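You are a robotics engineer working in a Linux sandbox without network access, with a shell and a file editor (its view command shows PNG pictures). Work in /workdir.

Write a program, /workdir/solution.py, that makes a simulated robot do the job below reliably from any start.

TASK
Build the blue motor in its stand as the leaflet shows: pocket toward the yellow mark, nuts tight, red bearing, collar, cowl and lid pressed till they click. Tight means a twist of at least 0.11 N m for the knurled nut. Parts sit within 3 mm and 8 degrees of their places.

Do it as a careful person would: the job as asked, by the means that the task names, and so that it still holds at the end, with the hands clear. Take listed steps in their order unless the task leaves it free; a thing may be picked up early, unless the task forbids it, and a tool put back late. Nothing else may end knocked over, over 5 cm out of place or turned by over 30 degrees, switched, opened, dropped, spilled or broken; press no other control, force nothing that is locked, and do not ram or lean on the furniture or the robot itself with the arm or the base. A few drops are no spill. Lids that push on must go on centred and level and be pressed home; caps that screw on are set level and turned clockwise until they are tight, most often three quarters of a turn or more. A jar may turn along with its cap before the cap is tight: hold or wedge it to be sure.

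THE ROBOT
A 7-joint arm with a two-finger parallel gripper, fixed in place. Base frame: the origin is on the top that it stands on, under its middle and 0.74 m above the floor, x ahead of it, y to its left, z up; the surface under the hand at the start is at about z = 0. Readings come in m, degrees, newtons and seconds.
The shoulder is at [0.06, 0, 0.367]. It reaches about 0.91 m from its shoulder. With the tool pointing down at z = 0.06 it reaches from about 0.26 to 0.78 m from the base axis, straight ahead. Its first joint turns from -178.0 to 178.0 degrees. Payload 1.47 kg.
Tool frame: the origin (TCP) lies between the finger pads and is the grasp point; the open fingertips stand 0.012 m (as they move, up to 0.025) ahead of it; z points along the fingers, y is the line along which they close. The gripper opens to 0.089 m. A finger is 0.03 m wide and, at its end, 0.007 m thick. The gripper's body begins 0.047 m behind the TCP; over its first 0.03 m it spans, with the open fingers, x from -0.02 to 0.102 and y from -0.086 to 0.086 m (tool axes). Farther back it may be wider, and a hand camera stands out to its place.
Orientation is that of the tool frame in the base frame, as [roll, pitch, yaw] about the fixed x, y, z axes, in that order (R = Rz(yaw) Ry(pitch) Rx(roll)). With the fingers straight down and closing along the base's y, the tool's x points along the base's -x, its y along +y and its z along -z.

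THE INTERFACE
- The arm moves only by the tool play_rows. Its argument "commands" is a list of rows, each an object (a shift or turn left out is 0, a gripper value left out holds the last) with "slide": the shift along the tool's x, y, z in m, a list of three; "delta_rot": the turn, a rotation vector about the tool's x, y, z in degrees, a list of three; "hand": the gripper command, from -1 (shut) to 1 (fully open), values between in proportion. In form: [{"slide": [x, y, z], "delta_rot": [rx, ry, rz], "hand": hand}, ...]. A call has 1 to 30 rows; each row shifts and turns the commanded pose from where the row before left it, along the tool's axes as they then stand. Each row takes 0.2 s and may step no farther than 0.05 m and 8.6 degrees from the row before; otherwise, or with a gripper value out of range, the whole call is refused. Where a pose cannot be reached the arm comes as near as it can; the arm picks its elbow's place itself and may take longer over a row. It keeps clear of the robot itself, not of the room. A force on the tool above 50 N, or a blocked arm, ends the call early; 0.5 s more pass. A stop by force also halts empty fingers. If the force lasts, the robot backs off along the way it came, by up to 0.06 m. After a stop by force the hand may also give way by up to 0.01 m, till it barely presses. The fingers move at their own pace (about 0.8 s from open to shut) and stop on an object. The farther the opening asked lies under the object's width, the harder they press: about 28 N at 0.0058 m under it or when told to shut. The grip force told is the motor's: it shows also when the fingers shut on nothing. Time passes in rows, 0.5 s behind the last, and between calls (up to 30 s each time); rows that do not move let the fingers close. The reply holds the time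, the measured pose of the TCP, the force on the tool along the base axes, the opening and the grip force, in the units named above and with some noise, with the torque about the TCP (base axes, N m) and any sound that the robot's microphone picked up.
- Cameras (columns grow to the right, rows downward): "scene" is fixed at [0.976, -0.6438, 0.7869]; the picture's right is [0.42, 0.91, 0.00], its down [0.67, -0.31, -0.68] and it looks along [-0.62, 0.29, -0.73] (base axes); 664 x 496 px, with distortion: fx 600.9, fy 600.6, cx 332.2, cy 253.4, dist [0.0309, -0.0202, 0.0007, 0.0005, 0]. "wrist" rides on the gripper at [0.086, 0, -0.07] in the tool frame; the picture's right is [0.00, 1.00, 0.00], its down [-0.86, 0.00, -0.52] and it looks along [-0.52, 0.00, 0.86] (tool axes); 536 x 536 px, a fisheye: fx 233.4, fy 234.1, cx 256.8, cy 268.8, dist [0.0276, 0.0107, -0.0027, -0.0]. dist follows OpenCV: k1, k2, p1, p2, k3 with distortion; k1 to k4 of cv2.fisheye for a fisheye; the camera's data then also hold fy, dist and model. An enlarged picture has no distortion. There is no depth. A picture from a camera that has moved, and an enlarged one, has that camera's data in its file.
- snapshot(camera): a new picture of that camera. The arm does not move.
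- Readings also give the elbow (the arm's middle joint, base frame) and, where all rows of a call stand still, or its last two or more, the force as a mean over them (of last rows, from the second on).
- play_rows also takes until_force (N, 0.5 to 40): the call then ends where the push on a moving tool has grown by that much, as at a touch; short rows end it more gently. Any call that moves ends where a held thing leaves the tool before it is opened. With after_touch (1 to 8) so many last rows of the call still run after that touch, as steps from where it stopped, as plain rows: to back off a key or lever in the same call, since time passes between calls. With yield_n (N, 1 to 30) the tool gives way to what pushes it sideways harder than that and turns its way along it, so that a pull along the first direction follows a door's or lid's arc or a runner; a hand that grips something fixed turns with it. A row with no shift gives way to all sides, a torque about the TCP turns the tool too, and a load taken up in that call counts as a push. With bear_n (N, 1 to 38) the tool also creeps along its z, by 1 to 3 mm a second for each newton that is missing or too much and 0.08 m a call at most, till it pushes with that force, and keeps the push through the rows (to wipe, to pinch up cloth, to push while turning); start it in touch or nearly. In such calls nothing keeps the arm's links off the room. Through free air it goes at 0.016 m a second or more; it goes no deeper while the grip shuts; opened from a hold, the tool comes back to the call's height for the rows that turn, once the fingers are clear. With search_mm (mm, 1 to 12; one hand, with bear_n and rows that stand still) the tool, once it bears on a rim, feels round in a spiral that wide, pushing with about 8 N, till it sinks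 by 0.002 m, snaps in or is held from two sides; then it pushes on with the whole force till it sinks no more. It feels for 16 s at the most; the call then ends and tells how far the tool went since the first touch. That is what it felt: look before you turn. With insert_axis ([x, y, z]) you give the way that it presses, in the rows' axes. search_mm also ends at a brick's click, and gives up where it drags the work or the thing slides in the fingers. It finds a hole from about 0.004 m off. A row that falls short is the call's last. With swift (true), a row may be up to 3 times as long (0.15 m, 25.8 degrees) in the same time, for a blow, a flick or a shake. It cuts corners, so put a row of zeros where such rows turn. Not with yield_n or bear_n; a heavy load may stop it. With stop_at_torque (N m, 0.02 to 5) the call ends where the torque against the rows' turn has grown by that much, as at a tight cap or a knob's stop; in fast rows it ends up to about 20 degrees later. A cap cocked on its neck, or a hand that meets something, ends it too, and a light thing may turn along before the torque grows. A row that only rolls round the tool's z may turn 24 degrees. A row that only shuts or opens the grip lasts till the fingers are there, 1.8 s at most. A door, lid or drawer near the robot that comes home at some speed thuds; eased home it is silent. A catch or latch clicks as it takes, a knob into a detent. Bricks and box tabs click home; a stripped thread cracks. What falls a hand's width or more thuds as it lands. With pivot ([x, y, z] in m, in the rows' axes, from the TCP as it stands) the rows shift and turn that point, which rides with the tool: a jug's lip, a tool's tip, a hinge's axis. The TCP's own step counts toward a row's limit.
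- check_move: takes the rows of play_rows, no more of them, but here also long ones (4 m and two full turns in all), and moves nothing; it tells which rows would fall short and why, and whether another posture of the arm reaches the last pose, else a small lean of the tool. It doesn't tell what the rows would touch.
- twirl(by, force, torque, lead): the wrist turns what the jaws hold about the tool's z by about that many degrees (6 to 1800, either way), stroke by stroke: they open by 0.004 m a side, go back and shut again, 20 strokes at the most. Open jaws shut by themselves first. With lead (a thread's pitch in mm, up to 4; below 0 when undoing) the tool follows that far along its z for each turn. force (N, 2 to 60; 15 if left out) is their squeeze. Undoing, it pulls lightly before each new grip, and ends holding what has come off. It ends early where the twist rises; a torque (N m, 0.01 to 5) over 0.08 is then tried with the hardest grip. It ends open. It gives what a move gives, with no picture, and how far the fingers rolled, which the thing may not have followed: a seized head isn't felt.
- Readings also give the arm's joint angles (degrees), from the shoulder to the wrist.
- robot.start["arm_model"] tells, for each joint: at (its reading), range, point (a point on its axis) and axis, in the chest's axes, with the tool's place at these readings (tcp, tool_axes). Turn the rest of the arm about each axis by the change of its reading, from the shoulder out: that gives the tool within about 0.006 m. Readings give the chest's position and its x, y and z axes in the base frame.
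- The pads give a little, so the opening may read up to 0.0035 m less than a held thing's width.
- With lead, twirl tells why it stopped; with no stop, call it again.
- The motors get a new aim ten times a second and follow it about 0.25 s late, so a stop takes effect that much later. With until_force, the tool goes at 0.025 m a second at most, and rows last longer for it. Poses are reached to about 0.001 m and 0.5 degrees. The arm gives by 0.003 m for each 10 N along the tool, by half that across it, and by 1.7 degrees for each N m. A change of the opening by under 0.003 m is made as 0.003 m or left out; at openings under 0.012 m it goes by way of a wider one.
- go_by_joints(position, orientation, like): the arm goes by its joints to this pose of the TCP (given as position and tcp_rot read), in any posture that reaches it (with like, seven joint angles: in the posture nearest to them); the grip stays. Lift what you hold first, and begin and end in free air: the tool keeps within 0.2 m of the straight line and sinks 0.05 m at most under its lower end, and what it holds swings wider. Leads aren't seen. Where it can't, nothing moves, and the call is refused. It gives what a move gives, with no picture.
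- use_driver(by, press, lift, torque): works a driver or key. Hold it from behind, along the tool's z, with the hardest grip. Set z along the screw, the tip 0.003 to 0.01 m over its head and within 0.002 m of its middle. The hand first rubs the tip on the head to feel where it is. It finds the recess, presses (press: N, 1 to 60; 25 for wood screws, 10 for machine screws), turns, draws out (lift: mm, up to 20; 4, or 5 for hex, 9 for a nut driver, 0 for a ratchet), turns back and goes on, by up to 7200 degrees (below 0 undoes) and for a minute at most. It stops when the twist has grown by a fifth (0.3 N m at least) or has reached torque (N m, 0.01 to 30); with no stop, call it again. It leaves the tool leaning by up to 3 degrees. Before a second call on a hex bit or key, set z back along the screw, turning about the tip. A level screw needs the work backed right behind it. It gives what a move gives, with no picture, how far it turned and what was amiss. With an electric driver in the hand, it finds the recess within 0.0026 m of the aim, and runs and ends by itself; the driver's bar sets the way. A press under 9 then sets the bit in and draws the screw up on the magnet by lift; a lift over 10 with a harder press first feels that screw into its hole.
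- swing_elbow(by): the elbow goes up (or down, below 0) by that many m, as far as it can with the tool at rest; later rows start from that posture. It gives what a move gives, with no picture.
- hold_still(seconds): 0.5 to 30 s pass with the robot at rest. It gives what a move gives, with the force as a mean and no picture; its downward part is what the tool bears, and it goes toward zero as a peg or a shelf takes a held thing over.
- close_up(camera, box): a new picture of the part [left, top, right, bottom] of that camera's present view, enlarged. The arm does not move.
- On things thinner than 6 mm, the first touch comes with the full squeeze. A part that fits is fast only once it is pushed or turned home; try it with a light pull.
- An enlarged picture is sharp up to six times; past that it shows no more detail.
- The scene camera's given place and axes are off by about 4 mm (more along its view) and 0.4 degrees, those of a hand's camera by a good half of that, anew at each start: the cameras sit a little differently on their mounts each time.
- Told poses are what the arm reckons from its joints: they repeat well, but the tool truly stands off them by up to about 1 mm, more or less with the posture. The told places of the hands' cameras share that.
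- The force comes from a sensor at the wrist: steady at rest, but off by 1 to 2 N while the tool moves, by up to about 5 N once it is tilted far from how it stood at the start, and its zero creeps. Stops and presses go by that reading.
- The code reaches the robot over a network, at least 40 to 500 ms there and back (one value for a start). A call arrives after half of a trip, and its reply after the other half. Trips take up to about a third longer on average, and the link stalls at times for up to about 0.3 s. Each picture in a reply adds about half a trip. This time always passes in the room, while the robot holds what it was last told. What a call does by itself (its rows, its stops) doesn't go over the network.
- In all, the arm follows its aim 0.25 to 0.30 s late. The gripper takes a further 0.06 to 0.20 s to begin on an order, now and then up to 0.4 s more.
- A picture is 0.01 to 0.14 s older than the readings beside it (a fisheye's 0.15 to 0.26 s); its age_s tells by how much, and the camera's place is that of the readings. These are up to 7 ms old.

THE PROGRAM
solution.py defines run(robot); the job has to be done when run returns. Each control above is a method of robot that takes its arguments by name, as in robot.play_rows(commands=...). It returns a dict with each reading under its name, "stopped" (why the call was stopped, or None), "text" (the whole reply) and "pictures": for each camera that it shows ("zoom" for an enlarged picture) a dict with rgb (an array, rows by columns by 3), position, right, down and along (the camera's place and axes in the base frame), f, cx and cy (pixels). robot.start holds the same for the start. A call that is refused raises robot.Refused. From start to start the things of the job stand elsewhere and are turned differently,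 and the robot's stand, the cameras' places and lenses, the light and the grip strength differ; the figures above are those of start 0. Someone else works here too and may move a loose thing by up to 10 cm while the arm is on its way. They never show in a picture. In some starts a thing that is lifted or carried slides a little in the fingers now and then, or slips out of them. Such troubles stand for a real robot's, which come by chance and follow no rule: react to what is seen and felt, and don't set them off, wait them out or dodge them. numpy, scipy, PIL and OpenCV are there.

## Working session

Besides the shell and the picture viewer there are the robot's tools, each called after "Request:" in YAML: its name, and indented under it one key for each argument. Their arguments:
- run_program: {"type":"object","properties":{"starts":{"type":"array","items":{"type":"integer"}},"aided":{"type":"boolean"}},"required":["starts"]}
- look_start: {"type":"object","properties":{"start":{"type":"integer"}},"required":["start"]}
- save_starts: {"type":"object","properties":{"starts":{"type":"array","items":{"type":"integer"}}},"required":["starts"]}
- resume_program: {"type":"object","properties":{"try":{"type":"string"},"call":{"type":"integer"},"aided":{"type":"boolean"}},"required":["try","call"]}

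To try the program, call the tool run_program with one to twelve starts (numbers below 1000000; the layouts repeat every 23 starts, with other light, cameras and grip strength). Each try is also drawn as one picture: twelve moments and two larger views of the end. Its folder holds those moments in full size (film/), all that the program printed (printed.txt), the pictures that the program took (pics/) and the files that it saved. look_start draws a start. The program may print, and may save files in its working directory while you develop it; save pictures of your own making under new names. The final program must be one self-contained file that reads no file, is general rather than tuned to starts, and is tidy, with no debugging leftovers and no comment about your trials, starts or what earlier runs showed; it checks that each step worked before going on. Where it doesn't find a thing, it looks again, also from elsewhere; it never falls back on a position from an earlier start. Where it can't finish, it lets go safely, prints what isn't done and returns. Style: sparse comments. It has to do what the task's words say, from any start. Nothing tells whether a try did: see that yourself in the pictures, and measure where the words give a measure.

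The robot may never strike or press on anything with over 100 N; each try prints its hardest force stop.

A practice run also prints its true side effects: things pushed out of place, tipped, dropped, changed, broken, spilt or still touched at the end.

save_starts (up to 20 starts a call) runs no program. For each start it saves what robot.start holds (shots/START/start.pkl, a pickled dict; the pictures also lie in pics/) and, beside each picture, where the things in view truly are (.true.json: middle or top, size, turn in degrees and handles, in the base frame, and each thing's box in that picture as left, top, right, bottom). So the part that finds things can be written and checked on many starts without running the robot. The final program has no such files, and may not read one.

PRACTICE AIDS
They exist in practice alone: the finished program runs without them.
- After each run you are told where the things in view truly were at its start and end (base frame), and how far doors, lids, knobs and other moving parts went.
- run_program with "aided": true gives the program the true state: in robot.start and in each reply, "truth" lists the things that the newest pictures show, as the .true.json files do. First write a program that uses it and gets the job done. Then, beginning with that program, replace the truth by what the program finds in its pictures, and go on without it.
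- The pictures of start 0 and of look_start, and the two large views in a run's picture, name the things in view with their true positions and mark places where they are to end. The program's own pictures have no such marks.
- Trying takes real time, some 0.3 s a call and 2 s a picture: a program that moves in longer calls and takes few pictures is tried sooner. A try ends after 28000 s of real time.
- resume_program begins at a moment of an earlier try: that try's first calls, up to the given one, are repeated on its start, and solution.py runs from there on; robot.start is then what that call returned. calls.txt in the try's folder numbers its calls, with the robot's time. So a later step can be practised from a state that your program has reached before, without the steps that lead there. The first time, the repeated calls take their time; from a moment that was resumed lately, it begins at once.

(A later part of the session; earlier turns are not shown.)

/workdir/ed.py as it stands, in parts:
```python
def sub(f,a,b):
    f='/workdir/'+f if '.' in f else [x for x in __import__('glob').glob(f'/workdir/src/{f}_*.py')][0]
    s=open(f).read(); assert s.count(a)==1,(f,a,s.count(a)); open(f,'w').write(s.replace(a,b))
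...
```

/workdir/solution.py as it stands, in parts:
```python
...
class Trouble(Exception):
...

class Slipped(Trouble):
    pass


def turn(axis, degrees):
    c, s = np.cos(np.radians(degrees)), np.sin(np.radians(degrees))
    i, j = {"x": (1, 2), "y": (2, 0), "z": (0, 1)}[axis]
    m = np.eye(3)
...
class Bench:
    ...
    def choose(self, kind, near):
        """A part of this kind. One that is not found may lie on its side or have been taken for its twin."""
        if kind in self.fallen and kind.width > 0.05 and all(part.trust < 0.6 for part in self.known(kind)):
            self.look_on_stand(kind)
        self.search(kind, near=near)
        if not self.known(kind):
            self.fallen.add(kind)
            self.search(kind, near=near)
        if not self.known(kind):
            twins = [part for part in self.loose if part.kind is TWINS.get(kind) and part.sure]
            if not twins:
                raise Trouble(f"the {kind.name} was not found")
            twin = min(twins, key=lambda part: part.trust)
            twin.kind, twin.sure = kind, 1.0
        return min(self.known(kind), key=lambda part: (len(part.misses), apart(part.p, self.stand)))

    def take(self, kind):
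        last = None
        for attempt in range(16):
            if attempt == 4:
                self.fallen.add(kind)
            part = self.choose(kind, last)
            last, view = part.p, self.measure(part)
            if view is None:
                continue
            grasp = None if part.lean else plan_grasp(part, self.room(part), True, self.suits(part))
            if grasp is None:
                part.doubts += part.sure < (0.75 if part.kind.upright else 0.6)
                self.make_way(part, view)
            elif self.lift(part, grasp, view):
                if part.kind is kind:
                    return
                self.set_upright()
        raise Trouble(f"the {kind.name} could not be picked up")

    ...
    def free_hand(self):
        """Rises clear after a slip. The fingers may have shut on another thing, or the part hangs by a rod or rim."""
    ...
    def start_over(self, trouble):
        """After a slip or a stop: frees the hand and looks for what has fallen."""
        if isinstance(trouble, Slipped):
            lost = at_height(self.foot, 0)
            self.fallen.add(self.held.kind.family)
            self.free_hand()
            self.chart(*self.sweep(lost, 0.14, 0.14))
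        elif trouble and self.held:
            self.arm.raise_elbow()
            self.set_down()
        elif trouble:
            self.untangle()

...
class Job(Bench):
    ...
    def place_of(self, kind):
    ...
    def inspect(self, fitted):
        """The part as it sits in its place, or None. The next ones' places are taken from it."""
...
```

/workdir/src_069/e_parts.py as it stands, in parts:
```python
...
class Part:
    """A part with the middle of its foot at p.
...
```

```bash
cd /workdir && cat > v/e1.py <<'EOF'
from ed import *
sub('a','''class Slipped(Trouble):
    pass
''','''class Slipped(Trouble):
    pass


class Missing(Trouble):
    pass
''')
sub('i','raise Trouble(f"the {kind.name} was not found")','raise Missing(f"the {kind.name} was not found")')
sub('i','raise Trouble(f"the {kind.name} could not be picked up")','raise Missing(f"the {kind.name} could not be picked up")')
sub('j','''            self.free_hand()
        self.built.append(''','''            self.free_hand()
        except Missing:
            if self.inspect(Part(kind, self.place_of(kind), self.frame.yaw)) is None:
                raise
        self.built.append(''')
EOF
PYTHONPATH=. python3 v/e1.py && ./mk.sh trace.py && grep -n "Missing" solution.py && python3 -m py_compile solution.py && cat src/e_parts.py src/g_grasp.py
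```

```text
32:class Missing(Trouble):
1484:                raise Missing(f"the {kind.name} was not found")
1506:        raise Missing(f"the {kind.name} could not be picked up")
1663:        except Missing:
def post(radius, top, x=0.0, y=0.0, half=0.0):
    """Solids are rows of x, y, yaw, half sides, corner radius and top."""
    return np.array([x * MM, y * MM, 0, half * MM, half * MM, radius * MM, top * MM])


def placed_solids(solids, p, yaw):
    solids = np.array(solids)
    solids[:, :2] = solids[:, :2] @ turn("z", yaw)[:2, :2].T + p[:2]
    return solids + [0, 0, yaw, 0, 0, 0, p[2]]


@dataclass(eq=False)
class Kind:
    """A part's drawing. It is gripped across width, with the fingertips tips above its foot.

    Where it matters, the hand's heading is the part's turn plus across, give or take whole periods.
    The drawing of a part that has fallen over names its upright kind.
    """
    name: str
    radius: float
    height: float
    width: float
    tips: float
    edges: list
    solids: list = None
    period: float = 0.0
    across: float = 0.0
    upright: "Kind" = None

    def __post_init__(self):
        self.solids = self.solids or [post(self.radius, self.height)]
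        sizes = np.array([self.radius, self.height, self.width, self.tips])
        self.radius, self.height, self.width, self.tips = sizes * MM
        self.grip = (self.tips + self.height) / 2
        self.edges = np.vstack(self.edges)
        self.family = self.upright or self


def lying(kind, profile, marks=()):
    """A round part on its side, its foot toward its turn. profile gives its radius from one height to another."""
    half, thick = kind.height / MM / 2, max(r for _, _, r in profile)
    grip = next(r for low, high, r in profile if low < half < high)
    foot, head = profile[0][2], profile[-1][2]
    edges = [side(half, -0.8 * r, 0.8 * r, thick, NOT_GREEN, (a,)) for r, a in ((foot, 0), (head, 180))]
    solids = []
    for low, high, r in profile:
        for s in (-1, 1):
            edges.append(side(r, s * (half - low - 1), s * (half - high + 1), thick, NOT_GREEN, (180 + 90 * s,)))
        solids.append(np.array([half - (low + high) / 2, 0, 0, (high - low) / 2, r, 0, thick + r]) * MM)
    return Kind(kind.name, np.hypot(half, foot), 2 * thick, 2 * grip, 1, [*edges, *marks], solids, 360, upright=kind)


def upturned(kind, edges):
    sizes = np.array([kind.radius, kind.height, kind.width]) / MM
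    return Kind(kind.name, *sizes, 1, edges, kind.solids, kind.period, upright=kind)


ROD = 26.5
POCKET_OUT = 49.5
DRIVE = Kind("drive end shield", 45, 79, 80, 58,
             [circle(7.6, 4, DARK), circle(14.7, 12.2, ANY), side(31.85, -20, 20, 9, LIGHT)],
             [post(0, 12, half=32), *(post(5, 79, *c) for c in corners(ROD))], period=90, across=45)
RED_BEARING = Kind("red bearing", 13, 8, 26, 2,
                   [circle(10.63, 8, RED), circle(7.14, 8, less(RED)), circle(5.22, 8, DARK)])
STATOR = Kind("stator", 64, 50, 62, 34,
              [circle(31, 50, BLUE), circle(28.6, 50, DARK), circle(17.2, 38.3, DARK),
               circle(13.1, 31, DARK, y=-POCKET_OUT), circle(15.1, 31, ANY, y=-POCKET_OUT)],
              [post(31.5, 50), post(15, 31, y=-POCKET_OUT)], period=90)
ROTOR = Kind("rotor", 16.5, 128, 8, 88, [circle(15.0, 78.5, LIGHT), circle(1.4, 128, LIGHT, count=24)],
             [post(16.5, 80), post(5, 128)])
SPACER = Kind("spacer", 7.5, 7, 15, 1.5, [circle(7.25, 6.5, ANY), circle(4.5, 6.5, DARK)])
GREEN_BEARING = Kind("green bearing", 11, 7, 22, 1.5,
                     [circle(8.8, 7, GREEN), circle(6.07, 7, less(GREEN)), circle(4.17, 7, DARK)])
SHIELD = Kind("fan end shield", 45, 17, 64, 3.5,
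              [circle(5.13, 17, DARK), side(31.85, -28, 28, 10.7, LIGHT),
               *(circle(3.6, 10.7, DARK, *c, 30) for c in corners(ROD))],
              [post(0, 11, half=32), post(26, 14), post(13, 17)], period=90)
NUT = Kind("knurled nut", 8, 14, 15.9, 6, [circle(7.4, 14, BRASS), circle(2.7, 14, DARK)])
FAN = Kind("fan", 22.5, 12.5, 44, 1, [circle(3.2, 12.4, DARK), circle(22.5, 1.7, LIGHT)])
COLLAR = Kind("collar", 7.5, 8, 14.8, 2, [circle(7.5, 7.5, WARM), circle(3.18, 7.5, DARK)])
COWL = Kind("cowl", 28.5, 36, 57, 20, [*(circle(r, 36.3, LIGHT) for r in (11.6, 16.6, 21.5)),
                                        *(circle(r, 36.3, DARK) for r in (14.3, 19.3, 24.3))])
CAPACITOR = Kind("capacitor", 13, 44, 22, 32, [circle(8, 44.2, LIGHT), circle(11, 41.3, YELLOW)])
LID = Kind("lid", 15, 18, 30, 7, [circle(14, 18, ANY), circle(15, 17, ANY)])
KINDS = (DRIVE, RED_BEARING, STATOR, ROTOR, SPACER, GREEN_BEARING, SHIELD, NUT, FAN, COLLAR, COWL, CAPACITOR, LID)
LYING_ROTOR = lying(ROTOR, [(0, 42, 4.3), (42, 48, 5.7), (48, 80, 16.5), (80, 106, 3.4), (106, 128, 2.6)])
LYING_NUT = lying(NUT, [(0, 3.3, 5.9), (3.3, 14, 7.95)],
                  [side(3.7, s * 6.5, s * 7.5, 8, NOT_GREEN, (0, 0)) for s in (-1, 1)])
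SLUMPED_NUT = Kind(NUT.name, 10, 16, 15.9, 1,
                   [*(placed(circle(r, 7, tone, count=30), 8.3 * MM * UP, turn("y", -56))
                      for r, tone in ((7.4, ANY), (2.7, DARK))), side(7.95, -3, 3, 8, NOT_GREEN, (90, 270))],
                   period=360, upright=NUT)
LYING_SPACER, LYING_COLLAR = lying(SPACER, [(0, 7, 7.5)]), lying(COLLAR, [(0, 8, 7.4)])
LYING_RED, LYING_GREEN = lying(RED_BEARING, [(0, 8, 13)]), lying(GREEN_BEARING, [(0, 7, 11)])
LYING_FAN, LYING_LID = lying(FAN, [(0, 12.5, 22.2)]), lying(LID, [(0, 18, 15)])
LYING_CAPACITOR = lying(CAPACITOR, [(0, 41, 11), (42, 44, 8.5)], [side(15.5, -7, 7, 21, YELLOW, (0, 0, 0))])
LYING_SHIELD = Kind(SHIELD.name, 33, 64, 64, 20,
                    [side(5.2, -30, 30, 64, LIGHT, (0,)), side(-1.9, -30, 30, 64, DARK, (0,)),
                     side(31.8, -2, 2, 64, LIGHT, (90, 270))],
                    [np.array([0, 0, 0, 8.5, 32, 0, 64]) * MM], period=360, upright=SHIELD)
LYING_DRIVE = Kind(DRIVE.name, 55, 64, 58, 42,
                   [placed(edges, -2 * MM * UP, turn("y", -3)) for edges in (
                       side(39.5, -30, 30, 64, LIGHT, (0,)), side(31, -22, 22, 64, DARK, (0,)),
                       *(side(ROD + r, s * -26, s * 32, 58.5, tone, (180 - 90 * s,))
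                         for s in (-1, 1) for r, tone in ((1.8, LIGHT), (-1.8, DARK))))],
                   [np.array([0, 0, 0, 40, 32, 0, 64]) * MM], period=360, upright=DRIVE)
UPTURNED = {SHIELD: upturned(SHIELD, [circle(11.2, 17, ANY), circle(27.4, 17, ANY), side(31.85, -28, 28, 14.2, LIGHT),
                                      *(circle(3.6, 14.2, DARK, *c, 20) for c in corners(ROD))]),
            NUT: upturned(NUT, [circle(7.7, 10.7, BRASS), circle(3.8, 14, DARK)]),
            FAN: upturned(FAN, [circle(3.2, 12.5, DARK), circle(22.5, 12.5, LIGHT)]),
            LID: upturned(LID, [circle(15, 18, NOT_GREEN), circle(12.95, 18, DARK)])}
ON_ITS_SIDE = {UPTURNED[kind.upright]: kind for kind in (LYING_SHIELD, LYING_NUT, LYING_FAN, LYING_LID)}
TWINS = {NUT: COLLAR, COLLAR: NUT}  # alike in glare; the fingers tell them apart
MOTOR = Kind("motor", 64, 145, 0, 0, [circle(1, 0, ANY)],
             [post(3, 120, half=32), post(29, 146), post(15, 100, y=-POCKET_OUT)])
REST = Kind("rotor rest", 56, 48, 80, 0, [side(29.8, -25, 25, 48, WARM), circle(7.4, 48, DARK)],
            [post(0, 8, half=40), post(0, 49, half=30)], period=90)
STAND = Kind("stand", 93, 49, 0, 0,
             [circle(12, 40, DARK), side(39.85, -14, 14, 40, WARM), side(65.7, -45, 45, 5.2, BLUE),
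              *(circle(5, 10, LIGHT, *c, 24) for c in corners(56))],
             [post(0, 5, half=66), post(0, 49, half=40), *(post(6, 11, *c) for c in corners(56)),
              *(post(1, 7.5, x, -54, half=10) for x in (-16, 0, 16))], period=360)
SHAFT_TIP = Kind("shaft", 4, 138, 0, 0, [circle(1.4, 138, LIGHT, count=24)])
POCKET = Kind("pocket", 15, 31, 30, 25, [circle(13.1, 31, DARK), circle(15.1, 31, ANY)])
PLATE = 0.006
ROBOT_SOLIDS = np.array([[0, 0.047, 0, 0.09, 0.125, 0, 0.1], post(120, 100), post(65, 420, SHOULDER[0] / MM)])
BASE, BASE_HEADROOM = np.array([[-0.137, -0.126, 0], [0.137, 0.22, 0.1]]), 0.068


@dataclass(eq=False)
class Part:
    """A part with the middle of its foot at p.

    One that was dropped may rest on another thing. Then lean is its rotation vector, and p lies under its grip.
    """
    kind: Kind
    p: np.ndarray
    yaw: float = 0.0
    sure: float = 1.0
    lean: tuple = ()
    dropped: bool = False
    doubts: int = 0
    misses: list = field(default_factory=list)

    @property
    def trust(self):
        return self.sure - 0.2 * self.doubts

    @property
    def axes(self):
        tipped = Rotation.from_rotvec([*self.lean, 0], degrees=True).as_matrix() if self.lean else np.eye(3)
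        return tipped @ turn("z", self.yaw)

    def skew(self, heading):
        """How far a hand with this heading is from shutting squarely across a part that lies on its side."""
        return abs(wrap(heading - self.yaw, 180)) if self.kind.upright and self.kind.period else 0.0

    @property
    def under_foot(self):
        return at_height(self.p - self.kind.grip * self.axes[:, 2], self.p[2])

    def lay(self, edges):
        axes = self.axes
        return placed(edges, self.under_foot + min(self.kind.radius, 0.036) * np.hypot(*axes[:2, 2]) * UP, axes)

    @property
    def edges(self):
        return self.lay(self.kind.edges)

    @property
    def solids(self):
        return placed_solids(self.kind.solids, self.p, self.yaw)

    @property
    def footprint(self):
        cells = Grid(self.p, 0.07, 0.07, 0.004, self.yaw).points(self.p[2] + MM).reshape(-1, 3)
        return cells[solid_distance(self.solids, cells) < 0.002]


def best_place(view, part, span, cell, turns=(0,)):
    """The part, shifted and turned to where its edges stand out most."""
    shifts = Grid(part.p, span, span, cell).points(part.p[2]).reshape(-1, 1, 3)
    best = (-np.inf, part)
    for yaw in part.yaw + np.array(turns if part.kind.period else (0,)):
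        trial = np.repeat(placed(part.kind.edges[::2], 0, turn("z", yaw))[None], len(shifts), 0)
        trial[..., :3] += shifts
        strength = edge_strength(view, trial, 0.7 * cell)
        if strength.max() > best[0]:
            best = (strength.max(), Part(part.kind, shifts[strength.argmax(), 0], yaw))
    return best[1]


def fit_place(views, part):
    """The part where its drawing lies on the pictures' edges; sure is the share that does."""
    def scene(x):
        grown = np.hstack([edges[:, :3] + 0.5 * MM * np.tanh(2 * x[4]) * edges[:, 3:6], edges[:, 3:]])
        return [(view, Part(part.kind, x[:3] * MM, x[3], lean=tuple(x[5:])).lay(grown)) for view in views]

    edges = part.kind.edges
    prior = [0.02, 0.02, 0.3 if len(views) > 1 else 100, 0.05 if part.kind.period else 100, 1] + [0.02] * len(part.lean)
    x, quality = fit_edges(scene, np.r_[part.p / MM, part.yaw, 0, part.lean], prior=prior)
    return Part(part.kind, at_height(x * MM, part.p[2]), x[3], quality, tuple(x[5:]))


def fit_leaning(view, flat):
    """The part as it rests on some other thing, where that fits the picture clearly better than flat."""
    tipped = [replace(flat, lean=tuple(angle * toward(a)[:2])) for angle in (8, 18) for a in range(0, 360, 45)]
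    fits = (fit_place([view], replace(part, p=2 * part.p - part.under_foot)) for part in tipped)
    best = max(fits, key=lambda part: part.sure)
    return best if 4 < np.hypot(*best.lean) < 40 and best.sure > flat.sure + 0.15 else flat
TRAVEL = 0.19
EASY_ROLL, MAX_ROLL = 125, 168
LEAFLET_SLOPE, LEAFLET_HALF = 1.54, 0.212


@cache
def hand_points(width, opening):
    """Points of the hand in the tool frame, with the room that the fingers sweep as they shut."""
    tip, inner, outer = tip_reach(width) / MM, width / 2 / MM, opening / 2 / MM
    boxes = [(-15.5, 15.5, inner, outer + 7, tip - 12, tip, 3.5),
             (-15.5, 15.5, inner, outer + 7, tip - 42, tip - 12, 7),
             (-8, 8, outer, outer + 13, tip - 40, tip - 9, 6), (-15, 15, outer, outer + 19, tip - 55, tip - 38, 8),
             (-10, 10, outer, outer + 33, -45, -30, 8), (-10, 10, 0, min(outer + 54, 89), -85, -42, 10),
             (-24, 34, 0, 54, -70, -45, 8), (-39, 39, 0, 54, -140, -70, 18), (-60, -33, 0, 19, -122, -83, 10),
             (34, 76, 0, 25, -80, -57, 12), (74, 114, 0, 18, -104, -66, 10)]
    half = np.array([point for *box, step in boxes for point in product(
        *(np.linspace(a, b, int((b - a) / step) + 2) for a, b in zip(box[::2], box[1::2])))])
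    return np.vstack([half, half * [1, -1, 1]]) * MM


def wrist(pose):
    """The end of the tool's axis and the sixth joint, which sits beside it on the shoulder's side."""
    z = pose.axes[:, 2]
    end = pose.p - WRIST * z
    out = toward(azimuth(pose.p)) if apart(end, SHOULDER) < 0.4 else end - SHOULDER
    out = out - (out @ z) * z
    return end, end - 0.076 * out / np.linalg.norm(out)


def stretch(pose):
    return np.linalg.norm(wrist(pose)[1] - SHOULDER)


def reachable(pose, nearest=0.14, farthest=0.637):
    joint = wrist(pose)[1]
    return abs(pose.roll) <= MAX_ROLL and stretch(pose) < farthest and apart(joint, SHOULDER) > nearest \
        and (joint - SHOULDER) @ toward(azimuth(pose.p)) > 0.1 \
        and (pose.tilt < 35 or apart(pose.p, SHOULDER) > 0.4 or abs(pose.roll) > EASY_ROLL)


def solid_distance(solids, points):
    reach = np.hypot(solids[:, 3], solids[:, 4]) + solids[:, 5] + 0.08
    low, high = solids[:, :2] - reach[:, None], solids[:, :2] + reach[:, None]
    s = solids[((high > points[:, :2].min(0)) & (low < points[:, :2].max(0))).all(1)]
    dx, dy = points[:, None, 0] - s[:, 0], points[:, None, 1] - s[:, 1]
    cos, sin = np.cos(np.radians(s[:, 2])), np.sin(np.radians(s[:, 2]))
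    x, y = np.abs(dx * cos + dy * sin) - s[:, 3], np.abs(dy * cos - dx * sin) - s[:, 4]
    aside = np.hypot(np.maximum(x, 0), np.maximum(y, 0)) - s[:, 5]
    return np.hypot(np.maximum(aside, 0), np.maximum(points[:, None, 2] - s[:, 6], 0)).min(1, initial=0.08)


@dataclass
class Room:
    """What stands on the bench: upright solids, the leaflet, which rises behind its foot, and the robot's base.

    The base overhangs the bench, but counts as solid down to headroom.
    """
    solids: np.ndarray
    leaflet: np.ndarray
    leaflet_yaw: float
    headroom: float = 0.0

    def plus(self, parts):
        return replace(self, solids=np.vstack([self.solids, *(part.solids for part in parts)]))

    @property
    def under_base(self):
        return replace(self, headroom=BASE_HEADROOM)

    def distance(self, points):
        x, y, z = ((points - self.leaflet) @ turn("z", self.leaflet_yaw)).T
        leaflet = np.maximum((z - LEAFLET_SLOPE * y) / np.hypot(1, LEAFLET_SLOPE), np.abs(x) - LEAFLET_HALF - 0.005)
        base = np.linalg.norm(points - np.clip(points, BASE[0] + self.headroom * UP, BASE[1]), axis=1)
        return np.min([solid_distance(self.solids, points), leaflet, base], axis=0)

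    def ground(self, p):
        """The place under p on the bench top or the stand's plate."""
        return at_height(p, PLATE if self.distance(at_height(p, MM)[None])[0] <= 0 else 0.0)

    def clearance(self, pose, width, opening, load=np.zeros((0, 3))):
        hand = np.vstack([hand_points(width, opening), load]) @ pose.axes.T + pose.p
        if hand[:, 2].min() < 0 or self.distance(hand[::13]).min() <= 0:
            return 0.0
        end, joint = wrist(pose)
        links = np.vstack([np.linspace(pose.p - 0.16 * pose.axes[:, 2], end, 5),
                           np.linspace(joint, 0.6 * joint + 0.4 * SHOULDER, 8)])
        links = links[links[:, 2] < 0.22]
        return min(self.distance(hand).min(), self.distance(links).min() - 0.055 if len(links) else 1.0)


@dataclass
class Grasp:
    """The hand comes down at pose shifted by back, which is nothing unless it has to reach under the base."""
    pose: Pose
    width: float
    opening: float
    cost: float
    back: np.ndarray

    @property
    def depth(self):
        """How far the hand reaches below the TCP."""
        return -(hand_points(self.width, self.opening) @ self.pose.axes[2]).min()

    def clearance(self, room):
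        way = [(room, 1), (room.under_base, 0.5), (room.under_base, 0)] if self.back.any() else [(room, 0)]
        return min(room.clearance(self.pose.shifted(t * self.back), self.width, self.opening) for room, t in way)

    def following(self, part, moved):
        """The pose of this grasp on a part once that has moved."""
        spin = moved.yaw - part.yaw
        return Pose(moved.p + turn("z", spin) @ (self.pose.p - part.p), self.pose.heading + spin, self.pose.tilt)


def grasp_pose(p, width, tips, heading, tilt, offset):
    """The pose that has the axis at p cross the pads offset from their middle, 4 mm behind their ends."""
    axes = Pose(p, heading, tilt).axes
    tip = tip_reach(width)
    crossing = axes @ [offset, 0, tip - 4 * MM]
    lowest = min((axes @ [x, 0, tip])[2] for x in (-15.5 * MM, 15.5 * MM))
    return Pose(at_height(p - crossing, p[2] + tips - lowest), heading, tilt)


def lying_choices(part, plain):
    """The fingers shut across a fallen part. Plain is a slant from which the hand can give it a quarter turn."""
    kind, az = part.kind, azimuth(part.p)
    slants = [(0, 0, 60), (2, 0, 55), (3, 0, 45), (3, 180, -30)][:2 if kind.height < 0.017 else 4] if plain else \
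        [(abs(tilt) / 10, spin, tilt) for spin in (0, 180) for tilt in (-30, -15, 0, 15, 30, 45, 60)]
    yaws, choices = (part.yaw if kind.period else az) + np.arange(0, 360, kind.period or 30), []
    for yaw, (cost, spin, tilt), gap in product(yaws, slants, (0.013, 0.007)):
        heading, slant = yaw + spin, np.radians(tilt)
        room = max(MM, kind.height / 2 - kind.tips - 4 * MM * np.cos(slant))
        offset = -np.sign(tilt) * np.clip(15.5 * MM - room / max(abs(np.sin(slant)), 0.1), 0, 11 * MM)
        cost += abs(wrap(heading - az)) / 60 + (gap < 0.01)
        choices.append((cost, kind.tips, heading, tilt, offset, kind.width + gap))
    return sorted(choices)


def grasp_choices(part, plain):
    """Costs and figures of the ways to grip a part. A plain grasp is upright and centred, fit for assembly."""
    kind, az = part.kind, azimuth(part.p)
    if kind.upright and (plain or kind.upright is not NUT):
        return lying_choices(part, plain)
    if kind.period and (plain or kind.family not in (STATOR, NUT)):
        headings = [part.yaw + kind.across + k * kind.period for k in range(int(360 / kind.period))]
    else:
        headings = az + np.r_[-166, -160:161:10, 166]
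    holds = [(0, kind.tips, heading, kind.width) for heading in headings]
    leans, low = [(0, 0.0)], kind.height < 0.02 and not plain
    if not plain:
        if kind is SHIELD:
            holds += [(abs(skew) / 4, kind.tips, heading + skew, kind.width + abs(skew) * 0.75 * MM)
                      for heading in headings for skew in (-20, -10, 10, 20)]
            leans += [(tilt, offset * MM) for tilt in (38, 45, 52) for offset in (12, 24)]
        elif low:
            levels = [(0, MM), (2, 4 * MM if kind.upright else kind.height - 5 * MM)]
            holds = [(cost + part.skew(heading) / 12, tips, heading, kind.width)
                     for cost, tips in levels for heading in headings]
        if low and kind.width < 0.035:
            leans += [(0, offset * MM) for offset in (-12, -9, -5, 5, 9, 12)]
        leans += [(tilt, -np.sign(tilt) * min(abs(tilt) / 2, 11 if low else 5) * MM)
                  for tilt in (-30, -22, -15, -8, 10, 20, 30, 38, 45, 52, 60)]
    ways = [(*hold, *lean) for hold in holds for lean in leans if not (lean[0] and hold[1] > kind.tips)]
    if low and part.p[2] > 0:  # on the stand's plate: the pads' lower corners hang over its edge
        level = min(kind.height - 3 * MM, 6 * MM)
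        ways += [(4, level + 27.5 * MM * np.sin(np.radians(tilt)), heading, kind.width, tilt, -12 * MM)
                 for heading in headings for tilt in (-7, -11, -15, -19)]
    return sorted((cost + abs(wrap(heading - az)) / 60 + abs(tilt) / 10 + abs(offset) / 0.004 + (gap < 0.01),
                   tips, heading, tilt, offset, min(span + gap, JAW_SPAN))
                  for cost, tips, heading, span, tilt, offset in ways for gap in (0.013, 0.007))


def plan_grasp(part, room, plain, suits=lambda heading: True, margin=1.5 * MM):
    """The cheapest grasp, or None. Tight room costs more, as do a folded or stretched arm and a repeated miss."""
    best, width = Grasp(None, 0, 0, np.inf, None), part.kind.width
    by_base = apart(part.p, np.clip(part.p, *BASE)) < 0.05
    for cost, tips, heading, tilt, offset, opening in grasp_choices(part, plain):
        if cost > best.cost:
            break
        pose = grasp_pose(part.p, width, tips, heading, tilt, offset)
        if suits(heading) and reachable(pose, 0.14, 0.637 if plain else 0.645) and reachable(pose.shifted(0.16 * UP)) \
                and (abs(pose.roll) < EASY_ROLL or not plain):
            grasp = Grasp(pose, width, opening, cost, np.zeros(3))
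            clearance = grasp.clearance(room)
            if clearance < margin and by_base and tilt and not plain:
                grasp.back = -np.sign(tilt) * (0.055 + part.kind.radius) * toward(heading)
                cost, clearance = cost + 6, grasp.clearance(room)
            cost += max(0.0, 8 * MM - clearance) / MM + 4 * ramp(apart(wrist(pose)[1], SHOULDER), 0.19, 0.14)
            cost += 8 * ramp(stretch(pose), 0.636, 0.645) + 10 * ramp(abs(pose.roll), 110, 170)
            cost += sum(price for miss, price in part.misses
                        if abs(wrap(miss.heading - heading)) < 15 and (price < np.inf or abs(miss.tilt - tilt) < 5))
            if clearance >= margin and cost < min(best.cost, 50):
                best = replace(grasp, cost=cost)
    return best if best.pose else None
```

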